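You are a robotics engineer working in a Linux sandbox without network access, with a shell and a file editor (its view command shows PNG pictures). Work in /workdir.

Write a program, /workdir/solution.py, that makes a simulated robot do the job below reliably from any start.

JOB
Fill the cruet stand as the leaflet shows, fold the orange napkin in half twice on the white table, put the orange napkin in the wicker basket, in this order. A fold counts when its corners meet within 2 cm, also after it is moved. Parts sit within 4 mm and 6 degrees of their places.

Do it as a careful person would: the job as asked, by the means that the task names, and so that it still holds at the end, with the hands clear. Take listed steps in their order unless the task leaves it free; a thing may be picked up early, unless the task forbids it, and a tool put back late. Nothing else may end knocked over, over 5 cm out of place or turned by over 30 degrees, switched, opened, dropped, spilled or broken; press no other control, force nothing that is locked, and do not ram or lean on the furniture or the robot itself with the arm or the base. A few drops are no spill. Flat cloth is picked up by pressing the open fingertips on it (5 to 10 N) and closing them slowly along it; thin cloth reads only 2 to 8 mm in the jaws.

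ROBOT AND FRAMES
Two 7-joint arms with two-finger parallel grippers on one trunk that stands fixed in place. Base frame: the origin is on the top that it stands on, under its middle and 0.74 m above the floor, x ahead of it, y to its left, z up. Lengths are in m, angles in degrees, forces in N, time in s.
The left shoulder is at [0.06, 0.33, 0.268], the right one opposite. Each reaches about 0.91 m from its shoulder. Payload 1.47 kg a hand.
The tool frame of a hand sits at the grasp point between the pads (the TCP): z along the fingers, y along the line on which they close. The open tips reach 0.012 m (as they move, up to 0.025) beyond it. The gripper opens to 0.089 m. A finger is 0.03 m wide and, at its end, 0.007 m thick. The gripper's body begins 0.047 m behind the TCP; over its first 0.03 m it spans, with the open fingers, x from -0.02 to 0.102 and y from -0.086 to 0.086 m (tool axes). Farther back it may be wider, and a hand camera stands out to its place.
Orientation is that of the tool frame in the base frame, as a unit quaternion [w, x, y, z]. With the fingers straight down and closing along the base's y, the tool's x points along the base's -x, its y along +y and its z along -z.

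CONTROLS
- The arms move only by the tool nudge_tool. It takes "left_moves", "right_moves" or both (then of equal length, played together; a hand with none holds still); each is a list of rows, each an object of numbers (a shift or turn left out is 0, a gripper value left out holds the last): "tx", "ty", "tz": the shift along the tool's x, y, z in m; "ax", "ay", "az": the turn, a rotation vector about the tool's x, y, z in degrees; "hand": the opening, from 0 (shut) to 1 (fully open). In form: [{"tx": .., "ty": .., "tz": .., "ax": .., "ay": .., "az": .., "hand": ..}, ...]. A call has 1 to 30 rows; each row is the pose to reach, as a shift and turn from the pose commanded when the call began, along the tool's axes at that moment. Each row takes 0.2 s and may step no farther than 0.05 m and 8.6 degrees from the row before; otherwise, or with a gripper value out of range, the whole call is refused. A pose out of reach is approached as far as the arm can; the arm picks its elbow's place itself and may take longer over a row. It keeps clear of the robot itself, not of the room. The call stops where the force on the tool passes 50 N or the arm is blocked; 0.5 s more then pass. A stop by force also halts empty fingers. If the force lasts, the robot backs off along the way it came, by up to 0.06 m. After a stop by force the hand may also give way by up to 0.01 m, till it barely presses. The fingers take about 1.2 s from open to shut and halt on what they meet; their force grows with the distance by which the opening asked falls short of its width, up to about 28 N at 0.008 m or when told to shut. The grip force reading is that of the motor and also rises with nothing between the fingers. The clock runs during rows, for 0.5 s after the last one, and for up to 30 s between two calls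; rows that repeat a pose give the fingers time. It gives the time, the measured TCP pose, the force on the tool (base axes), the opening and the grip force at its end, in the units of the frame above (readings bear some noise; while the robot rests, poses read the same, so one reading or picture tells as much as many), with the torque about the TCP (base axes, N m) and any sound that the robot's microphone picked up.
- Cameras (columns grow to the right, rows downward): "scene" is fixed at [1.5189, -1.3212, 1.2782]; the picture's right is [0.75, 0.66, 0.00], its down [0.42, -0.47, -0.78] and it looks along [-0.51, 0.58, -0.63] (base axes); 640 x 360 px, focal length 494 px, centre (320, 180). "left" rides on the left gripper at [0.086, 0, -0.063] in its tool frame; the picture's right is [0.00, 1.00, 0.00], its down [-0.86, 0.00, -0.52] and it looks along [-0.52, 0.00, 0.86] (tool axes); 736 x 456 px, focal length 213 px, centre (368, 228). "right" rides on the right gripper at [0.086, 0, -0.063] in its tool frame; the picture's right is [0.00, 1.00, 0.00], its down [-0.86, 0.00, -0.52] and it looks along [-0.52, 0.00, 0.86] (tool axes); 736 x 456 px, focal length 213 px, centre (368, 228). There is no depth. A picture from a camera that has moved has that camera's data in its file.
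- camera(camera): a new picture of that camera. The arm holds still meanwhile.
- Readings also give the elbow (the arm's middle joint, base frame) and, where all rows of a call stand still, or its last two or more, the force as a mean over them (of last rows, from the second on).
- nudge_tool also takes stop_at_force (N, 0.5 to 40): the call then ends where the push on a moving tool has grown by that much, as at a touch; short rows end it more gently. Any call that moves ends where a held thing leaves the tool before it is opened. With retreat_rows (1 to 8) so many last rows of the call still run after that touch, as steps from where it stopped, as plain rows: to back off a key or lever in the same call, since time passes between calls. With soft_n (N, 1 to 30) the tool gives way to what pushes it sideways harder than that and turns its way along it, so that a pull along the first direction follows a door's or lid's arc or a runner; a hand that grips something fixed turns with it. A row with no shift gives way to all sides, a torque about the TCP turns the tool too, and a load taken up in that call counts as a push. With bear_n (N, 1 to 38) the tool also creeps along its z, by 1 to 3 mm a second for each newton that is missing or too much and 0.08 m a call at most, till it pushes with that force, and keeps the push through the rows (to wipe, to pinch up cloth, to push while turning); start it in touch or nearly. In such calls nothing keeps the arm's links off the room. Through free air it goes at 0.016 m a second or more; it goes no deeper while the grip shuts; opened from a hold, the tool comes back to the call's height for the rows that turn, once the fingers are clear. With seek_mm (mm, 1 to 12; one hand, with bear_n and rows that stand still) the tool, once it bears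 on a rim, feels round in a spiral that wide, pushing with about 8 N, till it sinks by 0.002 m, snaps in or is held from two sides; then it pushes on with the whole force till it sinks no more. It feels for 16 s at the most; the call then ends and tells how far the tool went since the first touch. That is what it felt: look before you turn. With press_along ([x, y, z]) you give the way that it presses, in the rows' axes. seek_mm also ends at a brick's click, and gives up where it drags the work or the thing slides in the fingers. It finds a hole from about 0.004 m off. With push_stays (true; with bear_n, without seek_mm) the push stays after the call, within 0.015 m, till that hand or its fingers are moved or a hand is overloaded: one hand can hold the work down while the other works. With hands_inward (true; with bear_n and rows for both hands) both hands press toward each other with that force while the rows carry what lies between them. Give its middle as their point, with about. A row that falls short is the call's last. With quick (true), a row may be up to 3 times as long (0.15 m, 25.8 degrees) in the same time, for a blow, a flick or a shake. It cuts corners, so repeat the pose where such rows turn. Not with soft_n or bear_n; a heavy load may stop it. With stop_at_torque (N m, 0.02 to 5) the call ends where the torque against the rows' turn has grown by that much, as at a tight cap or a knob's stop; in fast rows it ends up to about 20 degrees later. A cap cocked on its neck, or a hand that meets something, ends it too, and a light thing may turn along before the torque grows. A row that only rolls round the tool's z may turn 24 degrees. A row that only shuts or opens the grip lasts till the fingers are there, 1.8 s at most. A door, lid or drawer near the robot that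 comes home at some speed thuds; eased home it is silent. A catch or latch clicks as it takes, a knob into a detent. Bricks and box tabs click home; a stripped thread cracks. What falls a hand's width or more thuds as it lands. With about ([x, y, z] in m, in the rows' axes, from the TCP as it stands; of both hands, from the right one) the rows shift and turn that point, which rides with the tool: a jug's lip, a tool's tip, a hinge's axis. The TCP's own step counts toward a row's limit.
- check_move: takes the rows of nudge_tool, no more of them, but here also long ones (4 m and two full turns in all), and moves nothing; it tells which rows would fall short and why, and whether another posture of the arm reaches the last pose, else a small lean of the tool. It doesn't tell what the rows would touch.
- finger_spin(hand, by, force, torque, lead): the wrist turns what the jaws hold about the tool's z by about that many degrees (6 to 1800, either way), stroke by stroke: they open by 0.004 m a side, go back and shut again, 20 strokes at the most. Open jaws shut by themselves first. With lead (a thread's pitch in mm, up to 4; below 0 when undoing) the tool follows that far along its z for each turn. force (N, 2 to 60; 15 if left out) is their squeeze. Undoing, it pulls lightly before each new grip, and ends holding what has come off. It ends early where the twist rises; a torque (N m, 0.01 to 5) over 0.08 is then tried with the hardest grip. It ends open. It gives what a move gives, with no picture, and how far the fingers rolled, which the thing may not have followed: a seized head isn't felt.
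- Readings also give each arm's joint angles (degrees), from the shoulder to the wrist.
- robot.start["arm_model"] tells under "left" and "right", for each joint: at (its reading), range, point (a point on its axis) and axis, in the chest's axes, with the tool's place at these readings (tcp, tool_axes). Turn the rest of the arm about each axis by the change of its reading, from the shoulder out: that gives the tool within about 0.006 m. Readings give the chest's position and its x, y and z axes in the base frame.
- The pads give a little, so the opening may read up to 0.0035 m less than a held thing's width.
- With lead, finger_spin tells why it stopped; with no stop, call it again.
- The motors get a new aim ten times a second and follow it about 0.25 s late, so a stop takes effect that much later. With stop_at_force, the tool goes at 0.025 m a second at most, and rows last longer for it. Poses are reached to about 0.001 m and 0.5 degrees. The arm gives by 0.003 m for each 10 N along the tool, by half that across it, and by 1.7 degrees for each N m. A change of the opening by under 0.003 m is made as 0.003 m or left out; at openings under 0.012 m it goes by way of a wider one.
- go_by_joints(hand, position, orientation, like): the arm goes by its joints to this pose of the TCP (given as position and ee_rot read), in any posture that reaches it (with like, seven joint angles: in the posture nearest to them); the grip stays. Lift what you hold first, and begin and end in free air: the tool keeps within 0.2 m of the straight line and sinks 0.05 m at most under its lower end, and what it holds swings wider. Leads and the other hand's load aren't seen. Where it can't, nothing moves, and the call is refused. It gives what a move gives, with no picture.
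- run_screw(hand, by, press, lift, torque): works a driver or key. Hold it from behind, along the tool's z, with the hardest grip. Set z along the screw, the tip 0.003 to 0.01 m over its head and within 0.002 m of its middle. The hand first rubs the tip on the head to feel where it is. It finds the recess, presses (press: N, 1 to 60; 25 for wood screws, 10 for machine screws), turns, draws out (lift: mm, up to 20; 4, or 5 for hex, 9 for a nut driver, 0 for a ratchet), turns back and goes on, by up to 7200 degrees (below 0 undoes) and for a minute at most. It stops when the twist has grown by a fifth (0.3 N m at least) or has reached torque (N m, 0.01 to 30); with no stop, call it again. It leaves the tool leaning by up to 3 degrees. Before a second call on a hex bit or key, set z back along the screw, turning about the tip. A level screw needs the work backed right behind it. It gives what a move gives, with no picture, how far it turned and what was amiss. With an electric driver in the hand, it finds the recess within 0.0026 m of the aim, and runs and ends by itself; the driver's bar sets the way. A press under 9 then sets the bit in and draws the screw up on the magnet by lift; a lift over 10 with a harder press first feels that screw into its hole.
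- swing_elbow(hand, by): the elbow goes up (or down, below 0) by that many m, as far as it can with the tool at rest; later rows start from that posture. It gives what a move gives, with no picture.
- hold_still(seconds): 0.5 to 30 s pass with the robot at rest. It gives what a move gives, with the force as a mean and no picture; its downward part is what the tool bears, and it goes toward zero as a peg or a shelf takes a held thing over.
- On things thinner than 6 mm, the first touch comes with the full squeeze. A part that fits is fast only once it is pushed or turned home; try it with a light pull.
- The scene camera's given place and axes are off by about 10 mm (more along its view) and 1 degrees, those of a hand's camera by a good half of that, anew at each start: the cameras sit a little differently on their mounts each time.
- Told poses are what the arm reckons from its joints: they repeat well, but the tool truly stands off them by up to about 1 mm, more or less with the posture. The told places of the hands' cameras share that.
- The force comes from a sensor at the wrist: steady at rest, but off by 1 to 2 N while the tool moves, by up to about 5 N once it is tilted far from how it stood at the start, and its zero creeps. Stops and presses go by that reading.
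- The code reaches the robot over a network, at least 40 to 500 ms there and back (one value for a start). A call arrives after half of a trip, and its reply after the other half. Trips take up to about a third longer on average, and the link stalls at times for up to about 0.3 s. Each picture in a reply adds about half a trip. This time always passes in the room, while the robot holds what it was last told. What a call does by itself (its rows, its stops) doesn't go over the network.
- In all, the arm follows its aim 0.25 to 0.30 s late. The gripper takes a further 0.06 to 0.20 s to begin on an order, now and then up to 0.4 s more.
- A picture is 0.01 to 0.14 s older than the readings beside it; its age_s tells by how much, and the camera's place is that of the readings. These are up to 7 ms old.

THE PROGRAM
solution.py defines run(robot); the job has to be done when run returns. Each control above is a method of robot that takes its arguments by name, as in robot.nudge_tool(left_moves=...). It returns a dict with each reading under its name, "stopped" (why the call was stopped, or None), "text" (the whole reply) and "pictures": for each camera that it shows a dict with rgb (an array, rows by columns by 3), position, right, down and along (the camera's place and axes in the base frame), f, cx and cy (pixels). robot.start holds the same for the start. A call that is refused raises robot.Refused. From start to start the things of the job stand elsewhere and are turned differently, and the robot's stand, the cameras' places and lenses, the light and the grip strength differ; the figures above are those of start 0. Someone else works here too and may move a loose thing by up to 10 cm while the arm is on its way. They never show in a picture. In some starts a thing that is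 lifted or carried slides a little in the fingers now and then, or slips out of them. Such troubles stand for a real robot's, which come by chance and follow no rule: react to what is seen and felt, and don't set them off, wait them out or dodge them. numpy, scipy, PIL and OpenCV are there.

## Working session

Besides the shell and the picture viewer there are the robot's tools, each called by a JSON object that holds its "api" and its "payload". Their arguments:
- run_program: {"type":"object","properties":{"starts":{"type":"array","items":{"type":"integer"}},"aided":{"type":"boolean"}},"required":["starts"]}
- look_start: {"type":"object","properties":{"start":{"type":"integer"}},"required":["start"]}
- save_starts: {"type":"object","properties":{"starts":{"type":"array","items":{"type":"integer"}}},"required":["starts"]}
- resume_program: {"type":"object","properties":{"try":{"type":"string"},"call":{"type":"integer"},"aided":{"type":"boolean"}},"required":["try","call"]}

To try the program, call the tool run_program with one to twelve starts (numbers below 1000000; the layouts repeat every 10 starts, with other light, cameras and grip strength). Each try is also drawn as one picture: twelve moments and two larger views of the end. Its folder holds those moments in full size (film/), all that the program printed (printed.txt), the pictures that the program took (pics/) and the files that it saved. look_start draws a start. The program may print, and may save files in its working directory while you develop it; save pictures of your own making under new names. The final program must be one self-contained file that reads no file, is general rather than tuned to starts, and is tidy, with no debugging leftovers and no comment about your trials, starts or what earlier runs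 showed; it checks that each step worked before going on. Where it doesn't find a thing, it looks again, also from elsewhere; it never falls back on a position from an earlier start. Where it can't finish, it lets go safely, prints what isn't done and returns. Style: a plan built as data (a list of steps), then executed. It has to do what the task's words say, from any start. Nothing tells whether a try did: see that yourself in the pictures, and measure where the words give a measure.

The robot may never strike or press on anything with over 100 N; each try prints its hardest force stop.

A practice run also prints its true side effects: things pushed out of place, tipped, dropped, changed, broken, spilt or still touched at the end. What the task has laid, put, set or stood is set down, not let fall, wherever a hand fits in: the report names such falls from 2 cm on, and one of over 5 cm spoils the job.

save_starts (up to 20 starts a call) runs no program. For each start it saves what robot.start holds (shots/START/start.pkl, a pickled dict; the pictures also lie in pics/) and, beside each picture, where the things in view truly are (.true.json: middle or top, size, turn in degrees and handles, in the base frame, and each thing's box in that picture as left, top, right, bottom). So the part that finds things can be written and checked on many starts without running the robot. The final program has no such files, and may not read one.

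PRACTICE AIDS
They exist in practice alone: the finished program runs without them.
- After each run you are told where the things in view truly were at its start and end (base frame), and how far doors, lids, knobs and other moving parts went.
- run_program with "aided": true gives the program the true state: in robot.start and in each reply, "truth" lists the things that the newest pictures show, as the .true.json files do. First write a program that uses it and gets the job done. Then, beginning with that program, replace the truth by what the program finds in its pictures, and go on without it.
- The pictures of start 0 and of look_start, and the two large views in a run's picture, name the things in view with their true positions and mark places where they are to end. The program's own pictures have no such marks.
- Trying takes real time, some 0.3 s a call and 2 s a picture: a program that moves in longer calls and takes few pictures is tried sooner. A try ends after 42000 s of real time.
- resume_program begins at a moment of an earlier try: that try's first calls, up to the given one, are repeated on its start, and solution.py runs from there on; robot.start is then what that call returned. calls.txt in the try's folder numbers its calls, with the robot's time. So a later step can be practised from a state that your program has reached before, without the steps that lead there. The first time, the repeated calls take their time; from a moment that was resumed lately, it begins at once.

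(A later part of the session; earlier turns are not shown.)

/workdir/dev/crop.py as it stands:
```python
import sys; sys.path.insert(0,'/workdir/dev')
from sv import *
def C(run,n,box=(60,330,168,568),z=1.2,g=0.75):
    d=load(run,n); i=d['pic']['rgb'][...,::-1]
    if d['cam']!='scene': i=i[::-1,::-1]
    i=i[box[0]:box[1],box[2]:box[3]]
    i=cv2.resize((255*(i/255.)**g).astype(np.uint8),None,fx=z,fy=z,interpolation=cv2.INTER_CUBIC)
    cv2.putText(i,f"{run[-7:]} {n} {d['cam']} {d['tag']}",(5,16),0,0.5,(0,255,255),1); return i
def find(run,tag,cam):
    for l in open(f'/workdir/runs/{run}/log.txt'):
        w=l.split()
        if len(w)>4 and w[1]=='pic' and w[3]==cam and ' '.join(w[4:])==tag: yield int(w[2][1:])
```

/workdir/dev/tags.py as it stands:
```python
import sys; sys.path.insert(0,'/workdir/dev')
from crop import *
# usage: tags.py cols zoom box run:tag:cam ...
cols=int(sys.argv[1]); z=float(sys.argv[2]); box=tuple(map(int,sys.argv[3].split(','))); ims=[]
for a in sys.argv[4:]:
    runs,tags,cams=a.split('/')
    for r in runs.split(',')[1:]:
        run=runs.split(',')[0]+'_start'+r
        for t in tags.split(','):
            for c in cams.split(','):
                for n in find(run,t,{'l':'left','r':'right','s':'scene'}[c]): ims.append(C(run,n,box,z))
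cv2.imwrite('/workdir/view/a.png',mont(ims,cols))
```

{"api": "run_program", "payload": {"starts": [0,1,2,3,4,5,6,7,8,9,10,12], "aided": true}}

```text
start 0: the program ran to its end; ended at 267 s after 155 calls; force stops 0; side effects: none; picture: runs/013_start0/film.png
truly, at the start (base frame, m): cruet stand middle [0.485, -0.145, 0.082], turned 90.0 degrees; table oil bottle middle [0.676, -0.338, 0.068], turned 81.0 degrees; green sauce bottle middle [0.765, -0.353, 0.068], turned 81.0 degrees; table vinegar bottle middle [0.587, -0.323, 0.068], turned 81.0 degrees; table salt shaker middle [0.629, -0.406, 0.037], turned 81.0 degrees; table pepper shaker middle [0.767, -0.429, 0.037], turned 81.0 degrees; table paprika shaker middle [0.56, -0.394, 0.037], turned 81.0 degrees; toothpick holder middle [0.698, -0.418, 0.037], turned 81.0 degrees; orange napkin middle [0.663, 0.375, 0.0], its own corners [[0.838, 0.196, 0.001], [0.839, 0.54, 0.001], [0.497, 0.547, 0.001], [0.496, 0.203, 0.001]], 100% lying open; white table top [0.39, -0.025, 0.0], turned 90.0 degrees; wicker basket inside top [0.7, 0.006, 0.004], turned 94.0 degrees; cruet leaflet middle [0.229, -0.368, 0.133], turned 86.0 degrees
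truly, at the end (base frame, m): cruet stand middle [0.485, -0.145, 0.082], turned 90.0 degrees; table oil bottle middle [0.676, -0.338, 0.068], turned 81.0 degrees; green sauce bottle middle [0.765, -0.353, 0.068], turned 81.0 degrees; table vinegar bottle middle [0.587, -0.323, 0.068], turned 81.0 degrees; table salt shaker middle [0.629, -0.406, 0.037], turned 81.0 degrees; table pepper shaker middle [0.767, -0.429, 0.037], turned 81.0 degrees; table paprika shaker middle [0.56, -0.394, 0.037], turned 81.0 degrees; toothpick holder middle [0.698, -0.418, 0.037], turned 81.0 degrees; orange napkin middle [0.717, 0.023, 0.022], its own corners [[0.803, 0.128, 0.011], [0.598, 0.02, 0.007], [0.68, 0.12, 0.005], [0.711, 0.047, 0.008]], 29% lying open; white table top [0.39, -0.025, 0.0], turned 90.0 degrees; wicker basket inside top [0.695, 0.006, 0.004], turned 93.0 degrees; wicker basket middle [0.695, 0.006, 0.019], turned 93.0 degrees; brown cruet tray middle [0.671, -0.37, 0.006], turned 81.0 degrees; cruet leaflet middle [0.229, -0.368, 0.133], turned 86.0 degrees
truly, parts that move: burger press plunger slides from 0 (shut) to 85 (open) mm: -0 at the start, -0 to -0 on the way, -0 at the end; salad spinner lid turns from 0 (shut) to 105 (open) degrees: -0 at the start, -0 to -0 on the way, -0 at the end; salad spinner basket turns from 0 (shut) to 360 (open) degrees: -0 at the start, -0 to -0 on the way, -0 at the end
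(0.005, 0.027, -60, 0.06, 0.025, 0)
 f1 [[-0.1, 0.4], [-0.1, -0.4], [-0.1, 0.0]] gaps 254 258
fold1 low (0,-4) top (0,-1) z 0.019
  a [[0.4], [0.2]] 0.0024 0.0
 up low (-12,-11) top (-5,-7,-9) z 0.174
 laid low (-12,-11) top (-7,-3,-11) top-low (-17,-26,26) max 47 z 0.047
freed low (-12,-11) top (12,-20,14) top-low (-50,9,7) max 63 z 0.042
 spreadK low (-12,-11) top (-18,-4) top-low (-68,5) max 83 z 0.04
 spreadE low (-12,-12) top (7,-18) top-low (-55,8) max 64 z 0.026
  b [[0.9], [0.9], [0.4], [0.3], [-0.3]] 0.004 0.0024
 up low (-25,-33) top (25,-30) top-low (19,-14,167) max 174 z 0.174
FOLD2 low (-28,-33) top (8,-23) top-low (-65,-13,12) max 86 z 0.038
  c [[0.7], [0.9], [0.8], [0.3], [0.3]] 0.0044 0.0
 up low (12,19,-95) top (46,-35,91) top-low (-15,-7,46) max 143 z 0.271
 laid low (95,79) top (-46,-57,24) top-low (-98,3,9) max 181 z 0.065
BASKET low (92,81) top (-82,-100) z 0.054

start 1: the program ran to its end; ended at 226 s after 110 calls; force stops 0; side effects: napkin basket is still touched; basket napkin is still touched; picture: runs/013_start1/film.png
truly, at the start (base frame, m): cruet stand middle [0.485, -0.045, 0.082], turned 90.0 degrees; table oil bottle middle [0.684, -0.261, 0.068], turned 88.0 degrees; green sauce bottle middle [0.774, -0.265, 0.068], turned 88.0 degrees; table vinegar bottle middle [0.594, -0.257, 0.068], turned 88.0 degrees; table salt shaker middle [0.646, -0.334, 0.037], turned 88.0 degrees; table pepper shaker middle [0.785, -0.34, 0.037], turned 88.0 degrees; table paprika shaker middle [0.576, -0.331, 0.037], turned 88.0 degrees; toothpick holder middle [0.716, -0.337, 0.037], turned 88.0 degrees; orange napkin middle [0.612, 0.437, 0.0], its own corners [[0.8, 0.272, 0.001], [0.774, 0.615, 0.001], [0.433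, 0.595, 0.001], [0.459, 0.252, 0.001]], 100% lying open; white table top [0.39, 0.075, 0.0], turned 90.0 degrees; wicker basket inside top [0.693, 0.087, 0.004], turned 91.0 degrees; cruet leaflet middle [0.27, -0.297, 0.133], turned 90.0 degrees
truly, at the end (base frame, m): cruet stand middle [0.485, -0.045, 0.082], turned 90.0 degrees; table oil bottle middle [0.684, -0.261, 0.068], turned 88.0 degrees; green sauce bottle middle [0.774, -0.265, 0.068], turned 88.0 degrees; table vinegar bottle middle [0.594, -0.257, 0.068], turned 88.0 degrees; table salt shaker middle [0.646, -0.334, 0.037], turned 88.0 degrees; table pepper shaker middle [0.785, -0.34, 0.037], turned 88.0 degrees; table paprika shaker middle [0.576, -0.331, 0.037], turned 88.0 degrees; toothpick holder middle [0.716, -0.337, 0.037], turned 88.0 degrees; orange napkin middle [0.751, 0.136, 0.028], its own corners [[0.813, 0.253, 0.002], [0.643, 0.143, 0.055], [0.656, 0.15, 0.027], [0.765, 0.198, 0.029]], 23% lying open; white table top [0.39, 0.075, 0.0], turned 90.0 degrees; wicker basket inside top [0.688, 0.086, 0.004], turned 89.0 degrees; wicker basket middle [0.688, 0.086, 0.019], turned 89.0 degrees; brown cruet tray middle [0.682, -0.294, 0.006], turned 88.0 degrees; cruet leaflet middle [0.27, -0.297, 0.133], turned 90.0 degrees
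truly, parts that move: burger press plunger slides from 0 (shut) to 85 (open) mm: -0 at the start, -0 to -0 on the way, -0 at the end; salad spinner lid turns from 0 (shut) to 105 (open) degrees: -0 at the start, -0 to -0 on the way, -0 at the end; salad spinner basket turns from 0 (shut) to 360 (open) degrees: -0 at the start, -0 to -0 on the way, -0 at the end
(0.005, 0.027, -60, 0, 0.025, 0)
 f1 [[0.2, 0.5], [0.3, 0.6], [-0.0, 0.4], [0.2, -0.4], [0.1, 0.1]] gaps 254 261
fold1 low (1,-3) top (2,-2) z 0.02
  a [[0.0]] 0.0035 0.001
 up low (-3,-5) top (-1,-1) z 0.169
 laid low (1,-7) top (-2,0,-6) top-low (60,-27,19) max 71 z 0.042
freed low (1,-7) top (5,-29,-10) top-low (47,6,8) max 51 z 0.037
 spreadK low (0,-6) top (44,-18,6) top-low (-10,21,29) max 52 z 0.045
 spreadE low (-2,-6) top (36,-37,7) top-low (-1,23,28) max 54 z 0.045
  c [[0.9], [0.8], [0.9], [0.9], [0.4]] 0.0028 0.0
 up low (43,72,-8) top (-13,-7,27) z 0.262
TROUBLE c:hang the right hand fell short of its goal

start 2: the program ran to its end; ended at 192 s after 95 calls; force stops 0; side effects: basket napkin is still touched; picture: runs/013_start2/film.png
truly, at the start (base frame, m): cruet stand middle [0.485, -0.249, 0.082], turned 91.0 degrees; table oil bottle middle [0.639, -0.441, 0.068], turned 93.0 degrees; green sauce bottle middle [0.729, -0.436, 0.068], turned 93.0 degrees; table vinegar bottle middle [0.549, -0.446, 0.068], turned 93.0 degrees; table salt shaker middle [0.608, -0.518, 0.037], turned 93.0 degrees; table pepper shaker middle [0.748, -0.51, 0.037], turned 93.0 degrees; table paprika shaker middle [0.538, -0.521, 0.037], turned 93.0 degrees; toothpick holder middle [0.678, -0.514, 0.037], turned 93.0 degrees; orange napkin middle [0.619, 0.246, 0.0], its own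 corners [[0.805, 0.078, 0.001], [0.784, 0.421, 0.001], [0.442, 0.407, 0.001], [0.463, 0.064, 0.001]], 100% lying open; white table top [0.39, -0.125, 0.0], turned 90.0 degrees; wicker basket inside top [0.699, -0.117, 0.004], turned 88.0 degrees; cruet leaflet middle [0.239, -0.46, 0.133], turned 93.0 degrees; wicker basket middle [0.699, -0.117, 0.019], turned 88.0 degrees
truly, at the end (base frame, m): cruet stand middle [0.485, -0.249, 0.082], turned 91.0 degrees; table oil bottle middle [0.639, -0.441, 0.068], turned 93.0 degrees; green sauce bottle middle [0.729, -0.436, 0.068], turned 93.0 degrees; table vinegar bottle middle [0.549, -0.446, 0.068], turned 93.0 degrees; table salt shaker middle [0.608, -0.518, 0.037], turned 93.0 degrees; table pepper shaker middle [0.748, -0.51, 0.037], turned 93.0 degrees; table paprika shaker middle [0.538, -0.521, 0.037], turned 93.0 degrees; toothpick holder middle [0.678, -0.514, 0.037], turned 93.0 degrees; orange napkin middle [0.351, 0.233, 0.013], its own corners [[0.336, 0.295, 0.001], [0.256, 0.3, 0.025], [0.228, 0.315, 0.001], [0.364, 0.294, 0.001]], 23% lying open; white table top [0.39, -0.125, 0.0], turned 90.0 degrees; wicker basket inside top [0.699, -0.117, 0.004], turned 88.0 degrees; salad spinner middle [0.191, 0.655, 0.187], turned 90.0 degrees; salad spinner basket middle [0.2, 0.655, 0.169], turned to -0.0 degrees (shut 0.0, open 360.0); salad spinner lid middle [0.205, 0.655, 0.255], turned to -0.0 degrees (shut 0.0, open 105.0)
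truly, parts that move: burger press plunger slides from 0 (shut) to 85 (open) mm: -0 at the start, -0 to -0 on the way, -0 at the end; salad spinner lid turns from 0 (shut) to 105 (open) degrees: -0 at the start, -0 to -0 on the way, -0 at the end; salad spinner basket turns from 0 (shut) to 360 (open) degrees: -0 at the start, -0 to -0 on the way, -0 at the end
(0.005, 0.032, -60, 0.06, 0.025, 0)
 f1 [[0.3, 0.6], [0.3, -0.5], [0.4, -0.6], [-0.3, 0.4], [-0.1, 0.5]] gaps 272 253
fold1 low (-20,-2) top (-14,-17) z 0.029
  a [[1.0], [0.5], [0.5], [0.1]] 0.0036 0.0005
 up low (-28,1) top (-18,-20) z 0.172
 laid low (-26,-2) top (-25,2,-9) top-low (-11,-39,22) max 56 z 0.043
freed low (-26,0) top (-36,4,-7) top-low (-23,-46,26) max 73 z 0.045
 spreadK low (-28,1) top (37,-32) top-low (-127,30,17) max 166 z 0.045
 spreadE low (-28,1) top (38,-32) top-low (-124,25,17) max 163 z 0.036
TROUBLE b:K the right hand fell short of its goal

start 3: the program ran to its end; ended at 66 s after 30 calls; force stops 0; side effects: none; picture: runs/013_start3/film.png
truly, at the start (base frame, m): cruet stand middle [0.466, 0.052, 0.082], turned 91.0 degrees; table oil bottle middle [0.665, -0.168, 0.068], turned 87.0 degrees; green sauce bottle middle [0.755, -0.174, 0.068], turned 87.0 degrees; table vinegar bottle middle [0.575, -0.163, 0.068], turned 87.0 degrees; table salt shaker middle [0.626, -0.241, 0.037], turned 87.0 degrees; table pepper shaker middle [0.766, -0.249, 0.037], turned 87.0 degrees; table paprika shaker middle [0.556, -0.237, 0.037], turned 87.0 degrees; toothpick holder middle [0.696, -0.245, 0.037], turned 87.0 degrees; orange napkin middle [0.645, 0.561, 0.0], its own corners [[0.838, 0.402, 0.001], [0.802, 0.743, 0.001], [0.461, 0.714, 0.001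], [0.497, 0.372, 0.001]], 100% lying open; white table top [0.39, 0.175, 0.0], turned 90.0 degrees; wicker basket inside top [0.71, 0.126, 0.004], turned 93.0 degrees
truly, at the end (base frame, m): cruet stand middle [0.466, 0.052, 0.082], turned 91.0 degrees; table oil bottle middle [0.665, -0.168, 0.068], turned 87.0 degrees; green sauce bottle middle [0.755, -0.174, 0.068], turned 87.0 degrees; table vinegar bottle middle [0.575, -0.163, 0.068], turned 87.0 degrees; table salt shaker middle [0.626, -0.241, 0.037], turned 87.0 degrees; table pepper shaker middle [0.766, -0.249, 0.037], turned 87.0 degrees; table paprika shaker middle [0.556, -0.237, 0.037], turned 87.0 degrees; toothpick holder middle [0.696, -0.245, 0.037], turned 87.0 degrees; orange napkin middle [0.388, 0.313, 0.002], its own corners [[0.213, 0.388, 0.001], [0.557, 0.391, 0.001], [0.555, 0.392, 0.001], [0.213, 0.39, 0.002]], 49% lying open; white table top [0.39, 0.175, 0.0], turned 90.0 degrees; wicker basket inside top [0.71, 0.126, 0.004], turned 93.0 degrees; wicker basket middle [0.71, 0.126, 0.019], turned 93.0 degrees; cruet leaflet middle [0.258, -0.163, 0.133], turned 97.0 degrees
truly, parts that move: burger press plunger slides from 0 (shut) to 85 (open) mm: -0 at the start, -0 to -0 on the way, -0 at the end; salad spinner lid turns from 0 (shut) to 105 (open) degrees: -0 at the start, -0 to -0 on the way, -0 at the end; salad spinner basket turns from 0 (shut) to 360 (open) degrees: -0 at the start, -0 to -0 on the way, -0 at the end
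(0.005, 0.027, -30, 0.06, 0.025, 0)
 f1 [[0.2, 0.2]] gaps 254 258
TROUBLE f1:pinched the right hand fell short of its goal

start 4: the program ran to its end; ended at 195 s after 108 calls; force stops 0; side effects: napkin basket is still touched; basket napkin is still touched; picture: runs/013_start4/film.png
truly, at the start (base frame, m): cruet stand middle [0.485, 0.005, 0.082], turned 90.0 degrees; table oil bottle middle [0.636, -0.18, 0.068], turned 98.0 degrees; green sauce bottle middle [0.725, -0.168, 0.068], turned 98.0 degrees; table vinegar bottle middle [0.547, -0.192, 0.068], turned 98.0 degrees; table salt shaker middle [0.611, -0.259, 0.037], turned 98.0 degrees; table pepper shaker middle [0.75, -0.241, 0.037], turned 98.0 degrees; table paprika shaker middle [0.542, -0.269, 0.037], turned 98.0 degrees; toothpick holder middle [0.68, -0.25, 0.037], turned 98.0 degrees; orange napkin middle [0.647, 0.527, 0.0], its own corners [[0.813, 0.339, 0.001], [0.831, 0.683, 0.001], [0.49, 0.707, 0.001], [0.472, 0.363, 0.001]], 100% lying open; white table top [0.39, 0.125, 0.0], turned 90.0 degrees; wicker basket inside top [0.699, 0.159, 0.004], turned 95.0 degrees; cruet leaflet middle [0.252, -0.215, 0.133], turned 87.0 degrees
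truly, at the end (base frame, m): cruet stand middle [0.485, 0.005, 0.082], turned 90.0 degrees; table oil bottle middle [0.636, -0.18, 0.068], turned 98.0 degrees; green sauce bottle middle [0.725, -0.168, 0.068], turned 98.0 degrees; table vinegar bottle middle [0.547, -0.192, 0.068], turned 98.0 degrees; table salt shaker middle [0.611, -0.259, 0.037], turned 98.0 degrees; table pepper shaker middle [0.75, -0.241, 0.037], turned 98.0 degrees; table paprika shaker middle [0.542, -0.269, 0.037], turned 98.0 degrees; toothpick holder middle [0.68, -0.25, 0.037], turned 98.0 degrees; orange napkin middle [0.711, 0.191, 0.026], its own corners [[0.809, 0.246, 0.008], [0.658, 0.192, 0.046], [0.652, 0.221, 0.052], [0.635, 0.207, 0.013]], 18% lying open; white table top [0.39, 0.125, 0.0], turned 90.0 degrees; wicker basket inside top [0.691, 0.161, 0.004], turned 95.0 degrees; wicker basket middle [0.691, 0.161, 0.019], turned 95.0 degrees; brown cruet tray middle [0.64, -0.213, 0.006], turned 98.0 degrees
truly, parts that move: burger press plunger slides from 0 (shut) to 85 (open) mm: -0 at the start, -0 to -0 on the way, -0 at the end; salad spinner lid turns from 0 (shut) to 105 (open) degrees: -0 at the start, -0 to -0 on the way, -0 at the end; salad spinner basket turns from 0 (shut) to 360 (open) degrees: -0 at the start, -0 to -0 on the way, -0 at the end
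(0.005, 0.032, -60, 0, 0.025, 0)
 f1 [[0.2, 0.3], [0.2, -0.3], [0.2, -0.0]] gaps 251 258
fold1 low (1,-3) top (2,-1) z 0.018
  a [[0.0]] 0.0032 0.0025
 up low (-6,-6) top (-3,-3) z 0.174
 laid low (-4,-7) top (-7,1) top-low (54,-40,18) max 73 z 0.041
freed low (-4,-6) top (-4,-17) top-low (46,-8,6) max 50 z 0.037
 spreadK low (-4,-7) top (3,-23) top-low (16,9) max 29 z 0.04
 spreadE low (-7,-5) top (-6,-23) top-low (19,2) max 29 z 0.034
  c [[1.1], [1.2], [1.2], [1.0], [0.6]] 0.004 0.0
 up low (-8,31,-131) top (2,-33) top-low (24,-15,100) max 173 z 0.262
TROUBLE c:hang the right hand fell short of its goal

start 5: the program ran to its end; ended at 182 s after 96 calls; force stops 0; side effects: basket napkin is still touched; picture: runs/013_start5/film.png
truly, at the start (base frame, m): cruet stand middle [0.485, -0.095, 0.082], turned 90.0 degrees; table oil bottle middle [0.651, -0.292, 0.068], turned 80.0 degrees; green sauce bottle middle [0.739, -0.307, 0.068], turned 80.0 degrees; table vinegar bottle middle [0.562, -0.276, 0.068], turned 80.0 degrees; table salt shaker middle [0.603, -0.36, 0.037], turned 80.0 degrees; table pepper shaker middle [0.741, -0.384, 0.037], turned 80.0 degrees; table paprika shaker middle [0.534, -0.348, 0.037], turned 80.0 degrees; toothpick holder middle [0.672, -0.372, 0.037], turned 80.0 degrees; orange napkin middle [0.665, 0.389, 0.0], its own corners [[0.834, 0.204, 0.001], [0.846, 0.547, 0.001], [0.505, 0.567, 0.001], [0.492, 0.223, 0.001]], 100% lying open; white table top [0.39, 0.025, 0.0], turned 90.0 degrees; wicker basket inside top [0.706, -0.007, 0.004], turned 98.0 degrees; cruet leaflet middle [0.249, -0.325, 0.133], turned 100.0 degrees
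truly, at the end (base frame, m): cruet stand middle [0.485, -0.095, 0.082], turned 90.0 degrees; table oil bottle middle [0.651, -0.292, 0.068], turned 80.0 degrees; green sauce bottle middle [0.739, -0.307, 0.068], turned 80.0 degrees; table vinegar bottle middle [0.562, -0.276, 0.068], turned 80.0 degrees; table salt shaker middle [0.603, -0.36, 0.037], turned 80.0 degrees; table pepper shaker middle [0.741, -0.384, 0.037], turned 80.0 degrees; table paprika shaker middle [0.534, -0.348, 0.037], turned 80.0 degrees; toothpick holder middle [0.672, -0.372, 0.037], turned 80.0 degrees; orange napkin middle [0.336, 0.289, 0.016], its own corners [[0.313, 0.327, 0.001], [0.251, 0.374, 0.036], [0.231, 0.382, 0.006], [0.328, 0.347, 0.001]], 25% lying open; white table top [0.39, 0.025, 0.0], turned 90.0 degrees; wicker basket inside top [0.706, -0.007, 0.004], turned 98.0 degrees
truly, parts that move: burger press plunger slides from 0 (shut) to 85 (open) mm: -0 at the start, -0 to -0 on the way, -0 at the end; salad spinner lid turns from 0 (shut) to 105 (open) degrees: -0 at the start, -0 to -0 on the way, -0 at the end; salad spinner basket turns from 0 (shut) to 360 (open) degrees: -0 at the start, -0 to -0 on the way, -0 at the end
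(0.008, 0.027, -85, 0.06, 0.02, 0)
 f1 [[0.5, 0.3], [0.5, 0.2], [-0.1, 0.4], [-0.0, 0.4], [-0.0, -0.1]] gaps 253 261
fold1 low (1,-4) top (2,-2) z 0.022
  a [[0.4], [0.6], [0.5], [-0.2]] 0.0036 0.0008
 up low (-22,-15) top (-2,-2) z 0.167
 laid low (-16,-18) top (-3,2) top-low (-9,-36,20) max 52 z 0.038
freed low (-16,-18) top (-11,3) top-low (-3,-21,26) max 41 z 0.046
 spreadK low (-15,-19) top (20,-26,15) top-low (-103,53,16) max 132 z 0.037
 spreadE low (-15,-19) top (27,-24,16) top-low (-100,53,16) max 133 z 0.035
TROUBLE b:K the right hand fell short of its goal

start 6: the program ran to its end; ended at 234 s after 114 calls; force stops 0; side effects: none; picture: runs/013_start6/film.png
truly, at the start (base frame, m): cruet stand middle [0.485, -0.145, 0.082], turned 90.0 degrees; table oil bottle middle [0.662, -0.338, 0.068], turned 80.0 degrees; green sauce bottle middle [0.75, -0.353, 0.068], turned 80.0 degrees; table vinegar bottle middle [0.573, -0.323, 0.068], turned 80.0 degrees; table salt shaker middle [0.615, -0.406, 0.037], turned 80.0 degrees; table pepper shaker middle [0.753, -0.429, 0.037], turned 80.0 degrees; table paprika shaker middle [0.546, -0.395, 0.037], turned 80.0 degrees; toothpick holder middle [0.684, -0.418, 0.037], turned 80.0 degrees; orange napkin middle [0.582, 0.348, 0.0], its own corners [[0.793, 0.213, 0.001], [0.716, 0.548, 0.001], [0.381, 0.478, 0.001], [0.458, 0.143, 0.001]], 100% lying open; white table top [0.39, -0.025, 0.0], turned 90.0 degrees; wicker basket inside top [0.693, -0.042, 0.004], turned 92.0 degrees; cruet leaflet middle [0.254, -0.394, 0.133], turned 90.0 degrees
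truly, at the end (base frame, m): cruet stand middle [0.485, -0.145, 0.082], turned 90.0 degrees; table oil bottle middle [0.662, -0.338, 0.068], turned 80.0 degrees; green sauce bottle middle [0.75, -0.353, 0.068], turned 80.0 degrees; table vinegar bottle middle [0.573, -0.323, 0.068], turned 80.0 degrees; table salt shaker middle [0.615, -0.406, 0.037], turned 80.0 degrees; table pepper shaker middle [0.753, -0.429, 0.037], turned 80.0 degrees; table paprika shaker middle [0.546, -0.395, 0.037], turned 80.0 degrees; toothpick holder middle [0.684, -0.418, 0.037], turned 80.0 degrees; orange napkin middle [0.733, -0.02, 0.026], its own corners [[0.731, -0.001, 0.005], [0.618, 0.035, 0.006], [0.6, 0.052, 0.007], [0.755, -0.021, 0.005]], 22% lying open; white table top [0.39, -0.025, 0.0], turned 90.0 degrees; wicker basket inside top [0.693, -0.042, 0.004], turned 92.0 degrees; wicker basket middle [0.693, -0.042, 0.019], turned 92.0 degrees; brown cruet tray middle [0.656, -0.371, 0.006], turned 80.0 degrees; cruet leaflet middle [0.254, -0.394, 0.133], turned 90.0 degrees
truly, parts that move: burger press plunger slides from 0 (shut) to 85 (open) mm: -0 at the start, -0 to -0 on the way, -0 at the end; salad spinner lid turns from 0 (shut) to 105 (open) degrees: -0 at the start, -0 to -0 on the way, -0 at the end; salad spinner basket turns from 0 (shut) to 360 (open) degrees: -0 at the start, -0 to -0 on the way, -0 at the end
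(0.008, 0.027, -85, 0, 0.02, 0)
 f1 [[0.0, 0.3]] gaps 257 262
fold1 low (2,-1) top (1,-1) z 0.02
  a [[0.2]] 0.0029 0.0
 up low (-4,-5) top (-3,-4,-7) z 0.174
 laid low (-4,-4) top (-3,-1,-15) top-low (50,-32,28) max 70 z 0.051
freed low (-4,-4) top (-16,10,-11) top-low (16,4,14) max 32 z 0.042
 spreadK low (-3,-5) top (32,-11,15) top-low (-82,-7,13) max 99 z 0.052
 spreadE low (-5,-3) top (27,-22,12) top-low (-75,27,13) max 98 z 0.044
  c [[1.0], [0.6], [0.3], [0.8], [-0.3]] 0.0033 0.0
 up low (-12,15,-11) top (22,-27) z 0.29
 laid low (-24,19) top (25,-24) top-low (-132,48,12) max 170 z 0.082
BASKET low (-24,20) top (18,-17) top-low (-134,54) max 171 z 0.08

start 7: the program ran to its end; ended at 258 s after 141 calls; force stops 1, the hardest at 54 N; side effects: basket napkin is still touched; picture: runs/013_start7/film.png
truly, at the start (base frame, m): cruet stand middle [0.485, -0.145, 0.082], turned 90.0 degrees; table oil bottle middle [0.654, -0.334, 0.068], turned 94.0 degrees; green sauce bottle middle [0.744, -0.328, 0.068], turned 94.0 degrees; table vinegar bottle middle [0.565, -0.341, 0.068], turned 94.0 degrees; table salt shaker middle [0.625, -0.412, 0.037], turned 94.0 degrees; table pepper shaker middle [0.764, -0.402, 0.037], turned 94.0 degrees; table paprika shaker middle [0.555, -0.416, 0.037], turned 94.0 degrees; toothpick holder middle [0.694, -0.407, 0.037], turned 94.0 degrees; orange napkin middle [0.653, 0.349, 0.0], its own corners [[0.836, 0.179, 0.001], [0.821, 0.522, 0.001], [0.479, 0.513, 0.001], [0.494, 0.17, 0.001]], 100% lying open; white table top [0.39, -0.025, 0.0], turned 90.0 degrees; wicker basket inside top [0.694, -0.009, 0.004], turned 88.0 degrees
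truly, at the end (base frame, m): cruet stand middle [0.485, -0.145, 0.082], turned 90.0 degrees; table oil bottle middle [0.654, -0.334, 0.068], turned 94.0 degrees; green sauce bottle middle [0.744, -0.328, 0.068], turned 94.0 degrees; table vinegar bottle middle [0.565, -0.341, 0.068], turned 94.0 degrees; table salt shaker middle [0.625, -0.412, 0.037], turned 94.0 degrees; table pepper shaker middle [0.764, -0.402, 0.037], turned 94.0 degrees; table paprika shaker middle [0.555, -0.416, 0.037], turned 94.0 degrees; toothpick holder middle [0.694, -0.407, 0.037], turned 94.0 degrees; orange napkin middle [0.819, 0.011, 0.144], its own corners [[0.835, 0.062, 0.018], [0.75, 0.041, 0.115], [0.746, 0.094, 0.135], [0.811, 0.012, 0.08]], 12% lying open; white table top [0.39, -0.025, 0.0], turned 90.0 degrees; wicker basket inside top [0.694, -0.009, 0.004], turned 88.0 degrees; wicker basket middle [0.694, -0.009, 0.019], turned 88.0 degrees; brown cruet tray middle [0.657, -0.367, 0.006], turned 94.0 degrees
truly, parts that move: burger press plunger slides from 0 (shut) to 85 (open) mm: -0 at the start, -0 to -0 on the way, -0 at the end; salad spinner lid turns from 0 (shut) to 105 (open) degrees: -0 at the start, -0 to -0 on the way, -0 at the end; salad spinner basket turns from 0 (shut) to 360 (open) degrees: -0 at the start, -0 to -0 on the way, -0 at the end
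(0.005, 0.032, 0, 0.06, 0.03, 0)
 f1 [[0.3, 0.7], [0.3, 0.4], [0.3, 0.3]] gaps 253 257
fold1 low (0,-3) top (1,-1) z 0.018
  a [[0.4], [0.4], [0.5], [-0.1]] 0.0028 0.002
 up low (-2,-4) top (-2,-4,-7) z 0.168
 laid low (-2,-5) top (-2,-5,-6) top-low (-2,-23,25) max 36 z 0.054
freed low (-2,-5) top (2,-10) top-low (-6,-16) max 24 z 0.048
 spreadK low (-2,-4) top (87,-37) top-low (-47,8) max 95 z 0.042
 spreadE low (-3,-5) top (73,-39,-11) top-low (-40,5,8) max 83 z 0.052
  b [[0.9], [0.8], [0.9], [0.7], [0.4]] 0.0032 0.0
 up low (17,61,-27) top (40,-45,18) top-low (15,-28,139) max 182 z 0.18
FOLD2 low (-25,86) top (2,-58) top-low (-144,-31) max 165 z 0.038
  c [[0.2]] 0.004 0.0
 up low (9,67,-60) top (-3,-51,-29) top-low (-82,34,106) max 174 z 0.27
TROUBLE c:hang stopped in row 6 (left hand): the force on the tool passed its limit at 54 N (the readings are from after the stop) (hand on the other arm); the commanded pose is now the measured one

start 8: the program ran to its end; ended at 120 s after 51 calls; force stops 1, the hardest at 50 N; side effects: basket napkin is still touched; picture: runs/013_start8/film.png
truly, at the start (base frame, m): cruet stand middle [0.472, -0.242, 0.082], turned 89.0 degrees; table oil bottle middle [0.676, -0.435, 0.068], turned 96.0 degrees; green sauce bottle middle [0.765, -0.425, 0.068], turned 96.0 degrees; table vinegar bottle middle [0.586, -0.445, 0.068], turned 96.0 degrees; table salt shaker middle [0.649, -0.514, 0.037], turned 96.0 degrees; table pepper shaker middle [0.788, -0.498, 0.037], turned 96.0 degrees; table paprika shaker middle [0.58, -0.521, 0.037], turned 96.0 degrees; toothpick holder middle [0.719, -0.506, 0.037], turned 96.0 degrees; orange napkin middle [0.638, 0.286, 0.0], its own corners [[0.808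, 0.102, 0.001], [0.818, 0.445, 0.001], [0.477, 0.463, 0.001], [0.466, 0.119, 0.001]], 100% lying open; white table top [0.39, -0.125, 0.0], turned 90.0 degrees; wicker basket inside top [0.697, -0.11, 0.004], turned 100.0 degrees; cruet leaflet middle [0.269, -0.472, 0.133], turned 95.0 degrees; wicker basket middle [0.697, -0.11, 0.019], turned 100.0 degrees
truly, at the end (base frame, m): cruet stand middle [0.472, -0.242, 0.082], turned 89.0 degrees; table oil bottle middle [0.676, -0.435, 0.068], turned 96.0 degrees; green sauce bottle middle [0.765, -0.425, 0.068], turned 96.0 degrees; table vinegar bottle middle [0.586, -0.445, 0.068], turned 96.0 degrees; table salt shaker middle [0.649, -0.514, 0.037], turned 96.0 degrees; table pepper shaker middle [0.788, -0.498, 0.037], turned 96.0 degrees; table paprika shaker middle [0.58, -0.521, 0.037], turned 96.0 degrees; toothpick holder middle [0.719, -0.506, 0.037], turned 96.0 degrees; orange napkin middle [0.426, 0.212, 0.066], its own corners [[0.341, 0.224, 0.001], [0.496, 0.205, 0.001], [0.404, 0.202, 0.001], [0.331, 0.251, 0.001]], 16% lying open; white table top [0.39, -0.125, 0.0], turned 90.0 degrees; wicker basket inside top [0.697, -0.11, 0.004], turned 100.0 degrees; wicker basket middle [0.697, -0.11, 0.019], turned 100.0 degrees; burger press plunger middle [0.49, 0.62, 0.302], slid to -0.0 (shut 0.0, open 0.085)
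truly, parts that move: burger press plunger slides from 0 (shut) to 85 (open) mm: -0 at the start, -0 to -0 on the way, -0 at the end; salad spinner lid turns from 0 (shut) to 105 (open) degrees: -0 at the start, -0 to -0 on the way, -0 at the end; salad spinner basket turns from 0 (shut) to 360 (open) degrees: -0 at the start, -0 to -0 on the way, -0 at the end
(0.005, 0.024, -60, 0, 0.03, 0)
 f1 [[0.3, 1.2], [0.2, 0.1]] gaps 231 339
fold1 low (-6,-5) top (234,-103) z 0.051
  a [[1.1], [0.8], [-0.0]] 0.0032 0.0
TROUBLE a:E stopped in row 11 (left hand): the force on the tool passed its limit at 50 N (the readings are from after the stop) (hand on the other arm); the commanded pose is now the measured one

start 9: the program ran to its end; ended at 237 s after 133 calls; force stops 0; side effects: basket napkin is still touched; picture: runs/013_start9/film.png
truly, at the start (base frame, m): cruet stand middle [0.464, -0.236, 0.082], turned 92.0 degrees; table oil bottle middle [0.669, -0.44, 0.068], turned 94.0 degrees; green sauce bottle middle [0.759, -0.433, 0.068], turned 94.0 degrees; table vinegar bottle middle [0.579, -0.446, 0.068], turned 94.0 degrees; table salt shaker middle [0.639, -0.517, 0.037], turned 94.0 degrees; table pepper shaker middle [0.779, -0.507, 0.037], turned 94.0 degrees; table paprika shaker middle [0.57, -0.522, 0.037], turned 94.0 degrees; toothpick holder middle [0.709, -0.512, 0.037], turned 94.0 degrees; orange napkin middle [0.611, 0.243, 0.0], its own corners [[0.772, 0.051, 0.001], [0.798, 0.394, 0.001], [0.458, 0.427, 0.001], [0.432, 0.084, 0.001]], 100% lying open; white table top [0.39, -0.125, 0.0], turned 90.0 degrees; wicker basket inside top [0.706, -0.089, 0.004], turned 88.0 degrees; cruet leaflet middle [0.261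, -0.465, 0.133], turned 93.0 degrees
truly, at the end (base frame, m): cruet stand middle [0.464, -0.236, 0.082], turned 92.0 degrees; table oil bottle middle [0.669, -0.44, 0.068], turned 94.0 degrees; green sauce bottle middle [0.759, -0.433, 0.068], turned 94.0 degrees; table vinegar bottle middle [0.579, -0.446, 0.068], turned 94.0 degrees; table salt shaker middle [0.639, -0.517, 0.037], turned 94.0 degrees; table pepper shaker middle [0.779, -0.507, 0.037], turned 94.0 degrees; table paprika shaker middle [0.57, -0.522, 0.037], turned 94.0 degrees; toothpick holder middle [0.709, -0.512, 0.037], turned 94.0 degrees; orange napkin middle [0.662, 0.313, 0.012], its own corners [[0.682, 0.369, 0.001], [0.613, 0.35, 0.041], [0.577, 0.446, 0.02], [0.702, 0.397, 0.001]], 27% lying open; white table top [0.39, -0.125, 0.0], turned 90.0 degrees; wicker basket inside top [0.706, -0.089, 0.004], turned 88.0 degrees; burger press plunger middle [0.49, 0.62, 0.302], slid to -0.0 (shut 0.0, open 0.085); wicker basket middle [0.706, -0.089, 0.019], turned 88.0 degrees
truly, parts that move: burger press plunger slides from 0 (shut) to 85 (open) mm: -0 at the start, -0 to -0 on the way, -0 at the end; salad spinner lid turns from 0 (shut) to 105 (open) degrees: -0 at the start, -0 to -0 on the way, -0 at the end; salad spinner basket turns from 0 (shut) to 360 (open) degrees: -0 at the start, -0 to -0 on the way, -0 at the end; fork drawer slides from 0 (shut) to 352 (open) mm: 0 at the start, 0 to 0 on the way, 0 at the end
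(0.008, 0.032, -30, 0.06, 0.02, 0)
 f1 [[0.2, 0.9], [0.1, -0.8], [0.1, 0.6], [0.2, 0.6], [0.2, -0.0]] gaps 265 259
fold1 low (-14,-30) top (-12,-1) z 0.019
  a [[0.9], [0.4], [0.4], [0.0]] 0.0032 0.0
 up low (-28,-30) top (-5,-10,-17) z 0.174
 laid low (-27,-30) top (-7,-8,-17) top-low (-6,-29,24) max 55 z 0.049
freed low (-27,-30) top (-10,-17) top-low (-8,-24,14) max 55 z 0.048
 spreadK low (-27,-31) top (-6,-21) top-low (-38,0,22) max 64 z 0.049
 spreadE low (-37,-18) top (-13,-17) top-low (-35,15,22) max 64 z 0.049
  b [[1.2], [1.0], [1.3], [1.2], [0.5]] 0.0036 0.0
 up low (-16,-14,-19) top (-15,2,-27) top-low (-20,-58,133) max 164 z 0.175
FOLD2 low (-22,-26) top (55,-81) top-low (-140,-4,32) max 183 z 0.039
TROUBLE c:K right cannot reach [0.5511668  0.27330626 0.03      ]

start 10: the program ran to its end; ended at 325 s after 167 calls; force stops 0; side effects: none; picture: runs/013_start10/film.png
truly, at the start (base frame, m): cruet stand middle [0.485, -0.145, 0.082], turned 90.0 degrees; table oil bottle middle [0.676, -0.338, 0.068], turned 81.0 degrees; green sauce bottle middle [0.765, -0.353, 0.068], turned 81.0 degrees; table vinegar bottle middle [0.587, -0.323, 0.068], turned 81.0 degrees; table salt shaker middle [0.629, -0.406, 0.037], turned 81.0 degrees; table pepper shaker middle [0.767, -0.429, 0.037], turned 81.0 degrees; table paprika shaker middle [0.56, -0.394, 0.037], turned 81.0 degrees; toothpick holder middle [0.698, -0.418, 0.037], turned 81.0 degrees; orange napkin middle [0.663, 0.375, 0.0], its own corners [[0.838, 0.196, 0.001], [0.839, 0.54, 0.001], [0.497, 0.547, 0.001], [0.496, 0.203, 0.001]], 100% lying open; white table top [0.39, -0.025, 0.0], turned 90.0 degrees; wicker basket inside top [0.7, 0.006, 0.004], turned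 94.0 degrees; cruet leaflet middle [0.229, -0.368, 0.133], turned 86.0 degrees; wicker basket middle [0.7, 0.006, 0.019], turned 94.0 degrees
truly, at the end (base frame, m): cruet stand middle [0.485, -0.145, 0.082], turned 90.0 degrees; table oil bottle middle [0.676, -0.338, 0.068], turned 81.0 degrees; green sauce bottle middle [0.765, -0.353, 0.068], turned 81.0 degrees; table vinegar bottle middle [0.587, -0.323, 0.068], turned 81.0 degrees; table salt shaker middle [0.629, -0.406, 0.037], turned 81.0 degrees; table pepper shaker middle [0.767, -0.429, 0.037], turned 81.0 degrees; table paprika shaker middle [0.56, -0.394, 0.037], turned 81.0 degrees; toothpick holder middle [0.698, -0.418, 0.037], turned 81.0 degrees; orange napkin middle [0.728, 0.023, 0.023], its own corners [[0.647, 0.072, 0.005], [0.668, 0.048, 0.035], [0.634, 0.045, 0.024], [0.66, 0.073, 0.005]], 20% lying open; white table top [0.39, -0.025, 0.0], turned 90.0 degrees; wicker basket inside top [0.7, 0.006, 0.004], turned 94.0 degrees; wicker basket middle [0.7, 0.006, 0.019], turned 94.0 degrees; brown cruet tray middle [0.671, -0.37, 0.006], turned 81.0 degrees; cruet leaflet middle [0.229, -0.368, 0.133], turned 86.0 degrees
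truly, parts that move: burger press plunger slides from 0 (shut) to 85 (open) mm: -0 at the start, -0 to -0 on the way, -0 at the end; salad spinner lid turns from 0 (shut) to 105 (open) degrees: -0 at the start, -0 to -0 on the way, -0 at the end; salad spinner basket turns from 0 (shut) to 360 (open) degrees: -0 at the start, -0 to -0 on the way, -0 at the end
(0.005, 0.027, -60, 0.06, 0.025, 1)
 f1 [[0.3, 0.1], [0.2, 0.2]] gaps 251 255
fold1 low (1,-3) top (1,-2) z 0.019
ironed low (-2,0) top (2,1) z 0.017
  a [[0.1]] 0.0032 0.0027
 up low (-2,1) top (-3,-2) z 0.174
 laid low (-2,1) top (-2,-2,-7) top-low (-5,-28,27) max 41 z 0.041
freed low (-2,1) top (-8,9) top-low (-12,-11,14) max 23 z 0.047
 spreadK low (-2,0) top (-4,-4) top-low (-67,13,14) max 72 z 0.038
 spreadE low (-2,1) top (-3,-4) top-low (-68,12,16) max 72 z 0.031
  b [[1.0], [1.2], [0.9], [0.3], [0.3]] 0.0027 0.0
 up low (-6,0) top (7,-11,-10) z 0.165
FOLD2 low (-5,0) top (28,-3) top-low (1,-21,11) max 31 z 0.051
  c [[-0.2]] 0.0045 0.0
 up low (-10,2) top (26,-19,23) top-low (14,-14) max 42 z 0.282
 laid low (-10,1) top (27,-17,23) top-low (15,-13) max 42 z 0.073
BASKET low (-13,-1) top (34,3,11) top-low (-3,-26,25) max 43 z 0.055

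start 12: the program ran to its end; ended at 258 s after 131 calls; force stops 0; side effects: cruet set leaflet is still touched; basket napkin is still touched; picture: runs/013_start12/film.png
truly, at the start (base frame, m): cruet stand middle [0.485, -0.249, 0.082], turned 91.0 degrees; table oil bottle middle [0.639, -0.441, 0.068], turned 93.0 degrees; green sauce bottle middle [0.729, -0.436, 0.068], turned 93.0 degrees; table vinegar bottle middle [0.549, -0.446, 0.068], turned 93.0 degrees; table salt shaker middle [0.608, -0.518, 0.037], turned 93.0 degrees; table pepper shaker middle [0.748, -0.51, 0.037], turned 93.0 degrees; table paprika shaker middle [0.538, -0.521, 0.037], turned 93.0 degrees; toothpick holder middle [0.678, -0.514, 0.037], turned 93.0 degrees; orange napkin middle [0.619, 0.246, 0.0], its own corners [[0.805, 0.078, 0.001], [0.784, 0.421, 0.001], [0.442, 0.407, 0.001], [0.463, 0.064, 0.001]], 100% lying open; white table top [0.39, -0.125, 0.0], turned 90.0 degrees; wicker basket inside top [0.699, -0.117, 0.004], turned 88.0 degrees; cruet leaflet middle [0.239, -0.46, 0.133], turned 93.0 degrees
truly, at the end (base frame, m): cruet stand middle [0.485, -0.249, 0.082], turned 91.0 degrees; table oil bottle middle [0.639, -0.441, 0.068], turned 93.0 degrees; green sauce bottle middle [0.729, -0.436, 0.068], turned 93.0 degrees; table vinegar bottle middle [0.549, -0.446, 0.068], turned 93.0 degrees; table salt shaker middle [0.608, -0.518, 0.037], turned 93.0 degrees; table pepper shaker middle [0.748, -0.51, 0.037], turned 93.0 degrees; table paprika shaker middle [0.538, -0.521, 0.037], turned 93.0 degrees; toothpick holder middle [0.678, -0.514, 0.037], turned 93.0 degrees; orange napkin middle [0.775, -0.112, 0.085], its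 own corners [[0.726, -0.073, 0.101], [0.726, -0.074, 0.131], [0.693, -0.021, 0.086], [0.731, -0.078, 0.093]], 14% lying open; wicker basket inside top [0.699, -0.117, 0.004], turned 88.0 degrees; wicker basket middle [0.699, -0.117, 0.019], turned 88.0 degrees; brown cruet tray middle [0.641, -0.474, 0.006], turned 93.0 degrees
truly, parts that move: burger press plunger slides from 0 (shut) to 85 (open) mm: -0 at the start, -0 to -0 on the way, -0 at the end; salad spinner lid turns from 0 (shut) to 105 (open) degrees: -0 at the start, -0 to -0 on the way, -0 at the end; salad spinner basket turns from 0 (shut) to 360 (open) degrees: -0 at the start, -0 to -0 on the way, -0 at the end; salad spinner crank turns from 0 (shut) to 360 (open) degrees: -0 at the start, -0 to -0 on the way, -0 at the end
(0.005, 0.027, -60, 0, 0.025, 1)
 f1 [[0.3, -0.9], [0.3, -0.3], [0.2, 1.1], [0.2, 0.4], [0.1, -0.3]] gaps 254 255
fold1 low (1,-3) top (1,0) z 0.021
ironed low (1,-2) top (-1,1) z 0.021
  a [[0.4], [0.4], [-0.1]] 0.0032 0.0
 up low (-4,-5) top (-3,-7,-9) z 0.175
 laid low (-4,-5) top (-8,-3,-13) top-low (50,-30,24) max 68 z 0.053
freed low (-4,-4) top (-7,-7,-9) top-low (8,10,26) max 35 z 0.053
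 spreadK low (-3,-5) top (1,-26,-9) top-low (-28,2) max 34 z 0.042
 spreadE low (-4,-3) top (-8,-24,-12) top-low (-26,12,8) max 35 z 0.039
  stopped stopped in row 3 (right hand): the arm was blocked (upper ar
  c [[1.0], [1.0], [0.2]] 0.0065 0.0
 up low (-4,4,9) top (40,-58,29) top-low (-15,27,19) max 76 z 0.274
TROUBLE c:hang stopped in row 12 (right hand): the arm was blocked (upper arm on something outside); the commanded pose is now the measured one
```

```bash
cd /workdir
python dev/tags.py 6 1.0 100,360,220,520 013,1,6,4,7,10,12/a:Edown,a:E,a:laid/r
```

```text
(no output)
```

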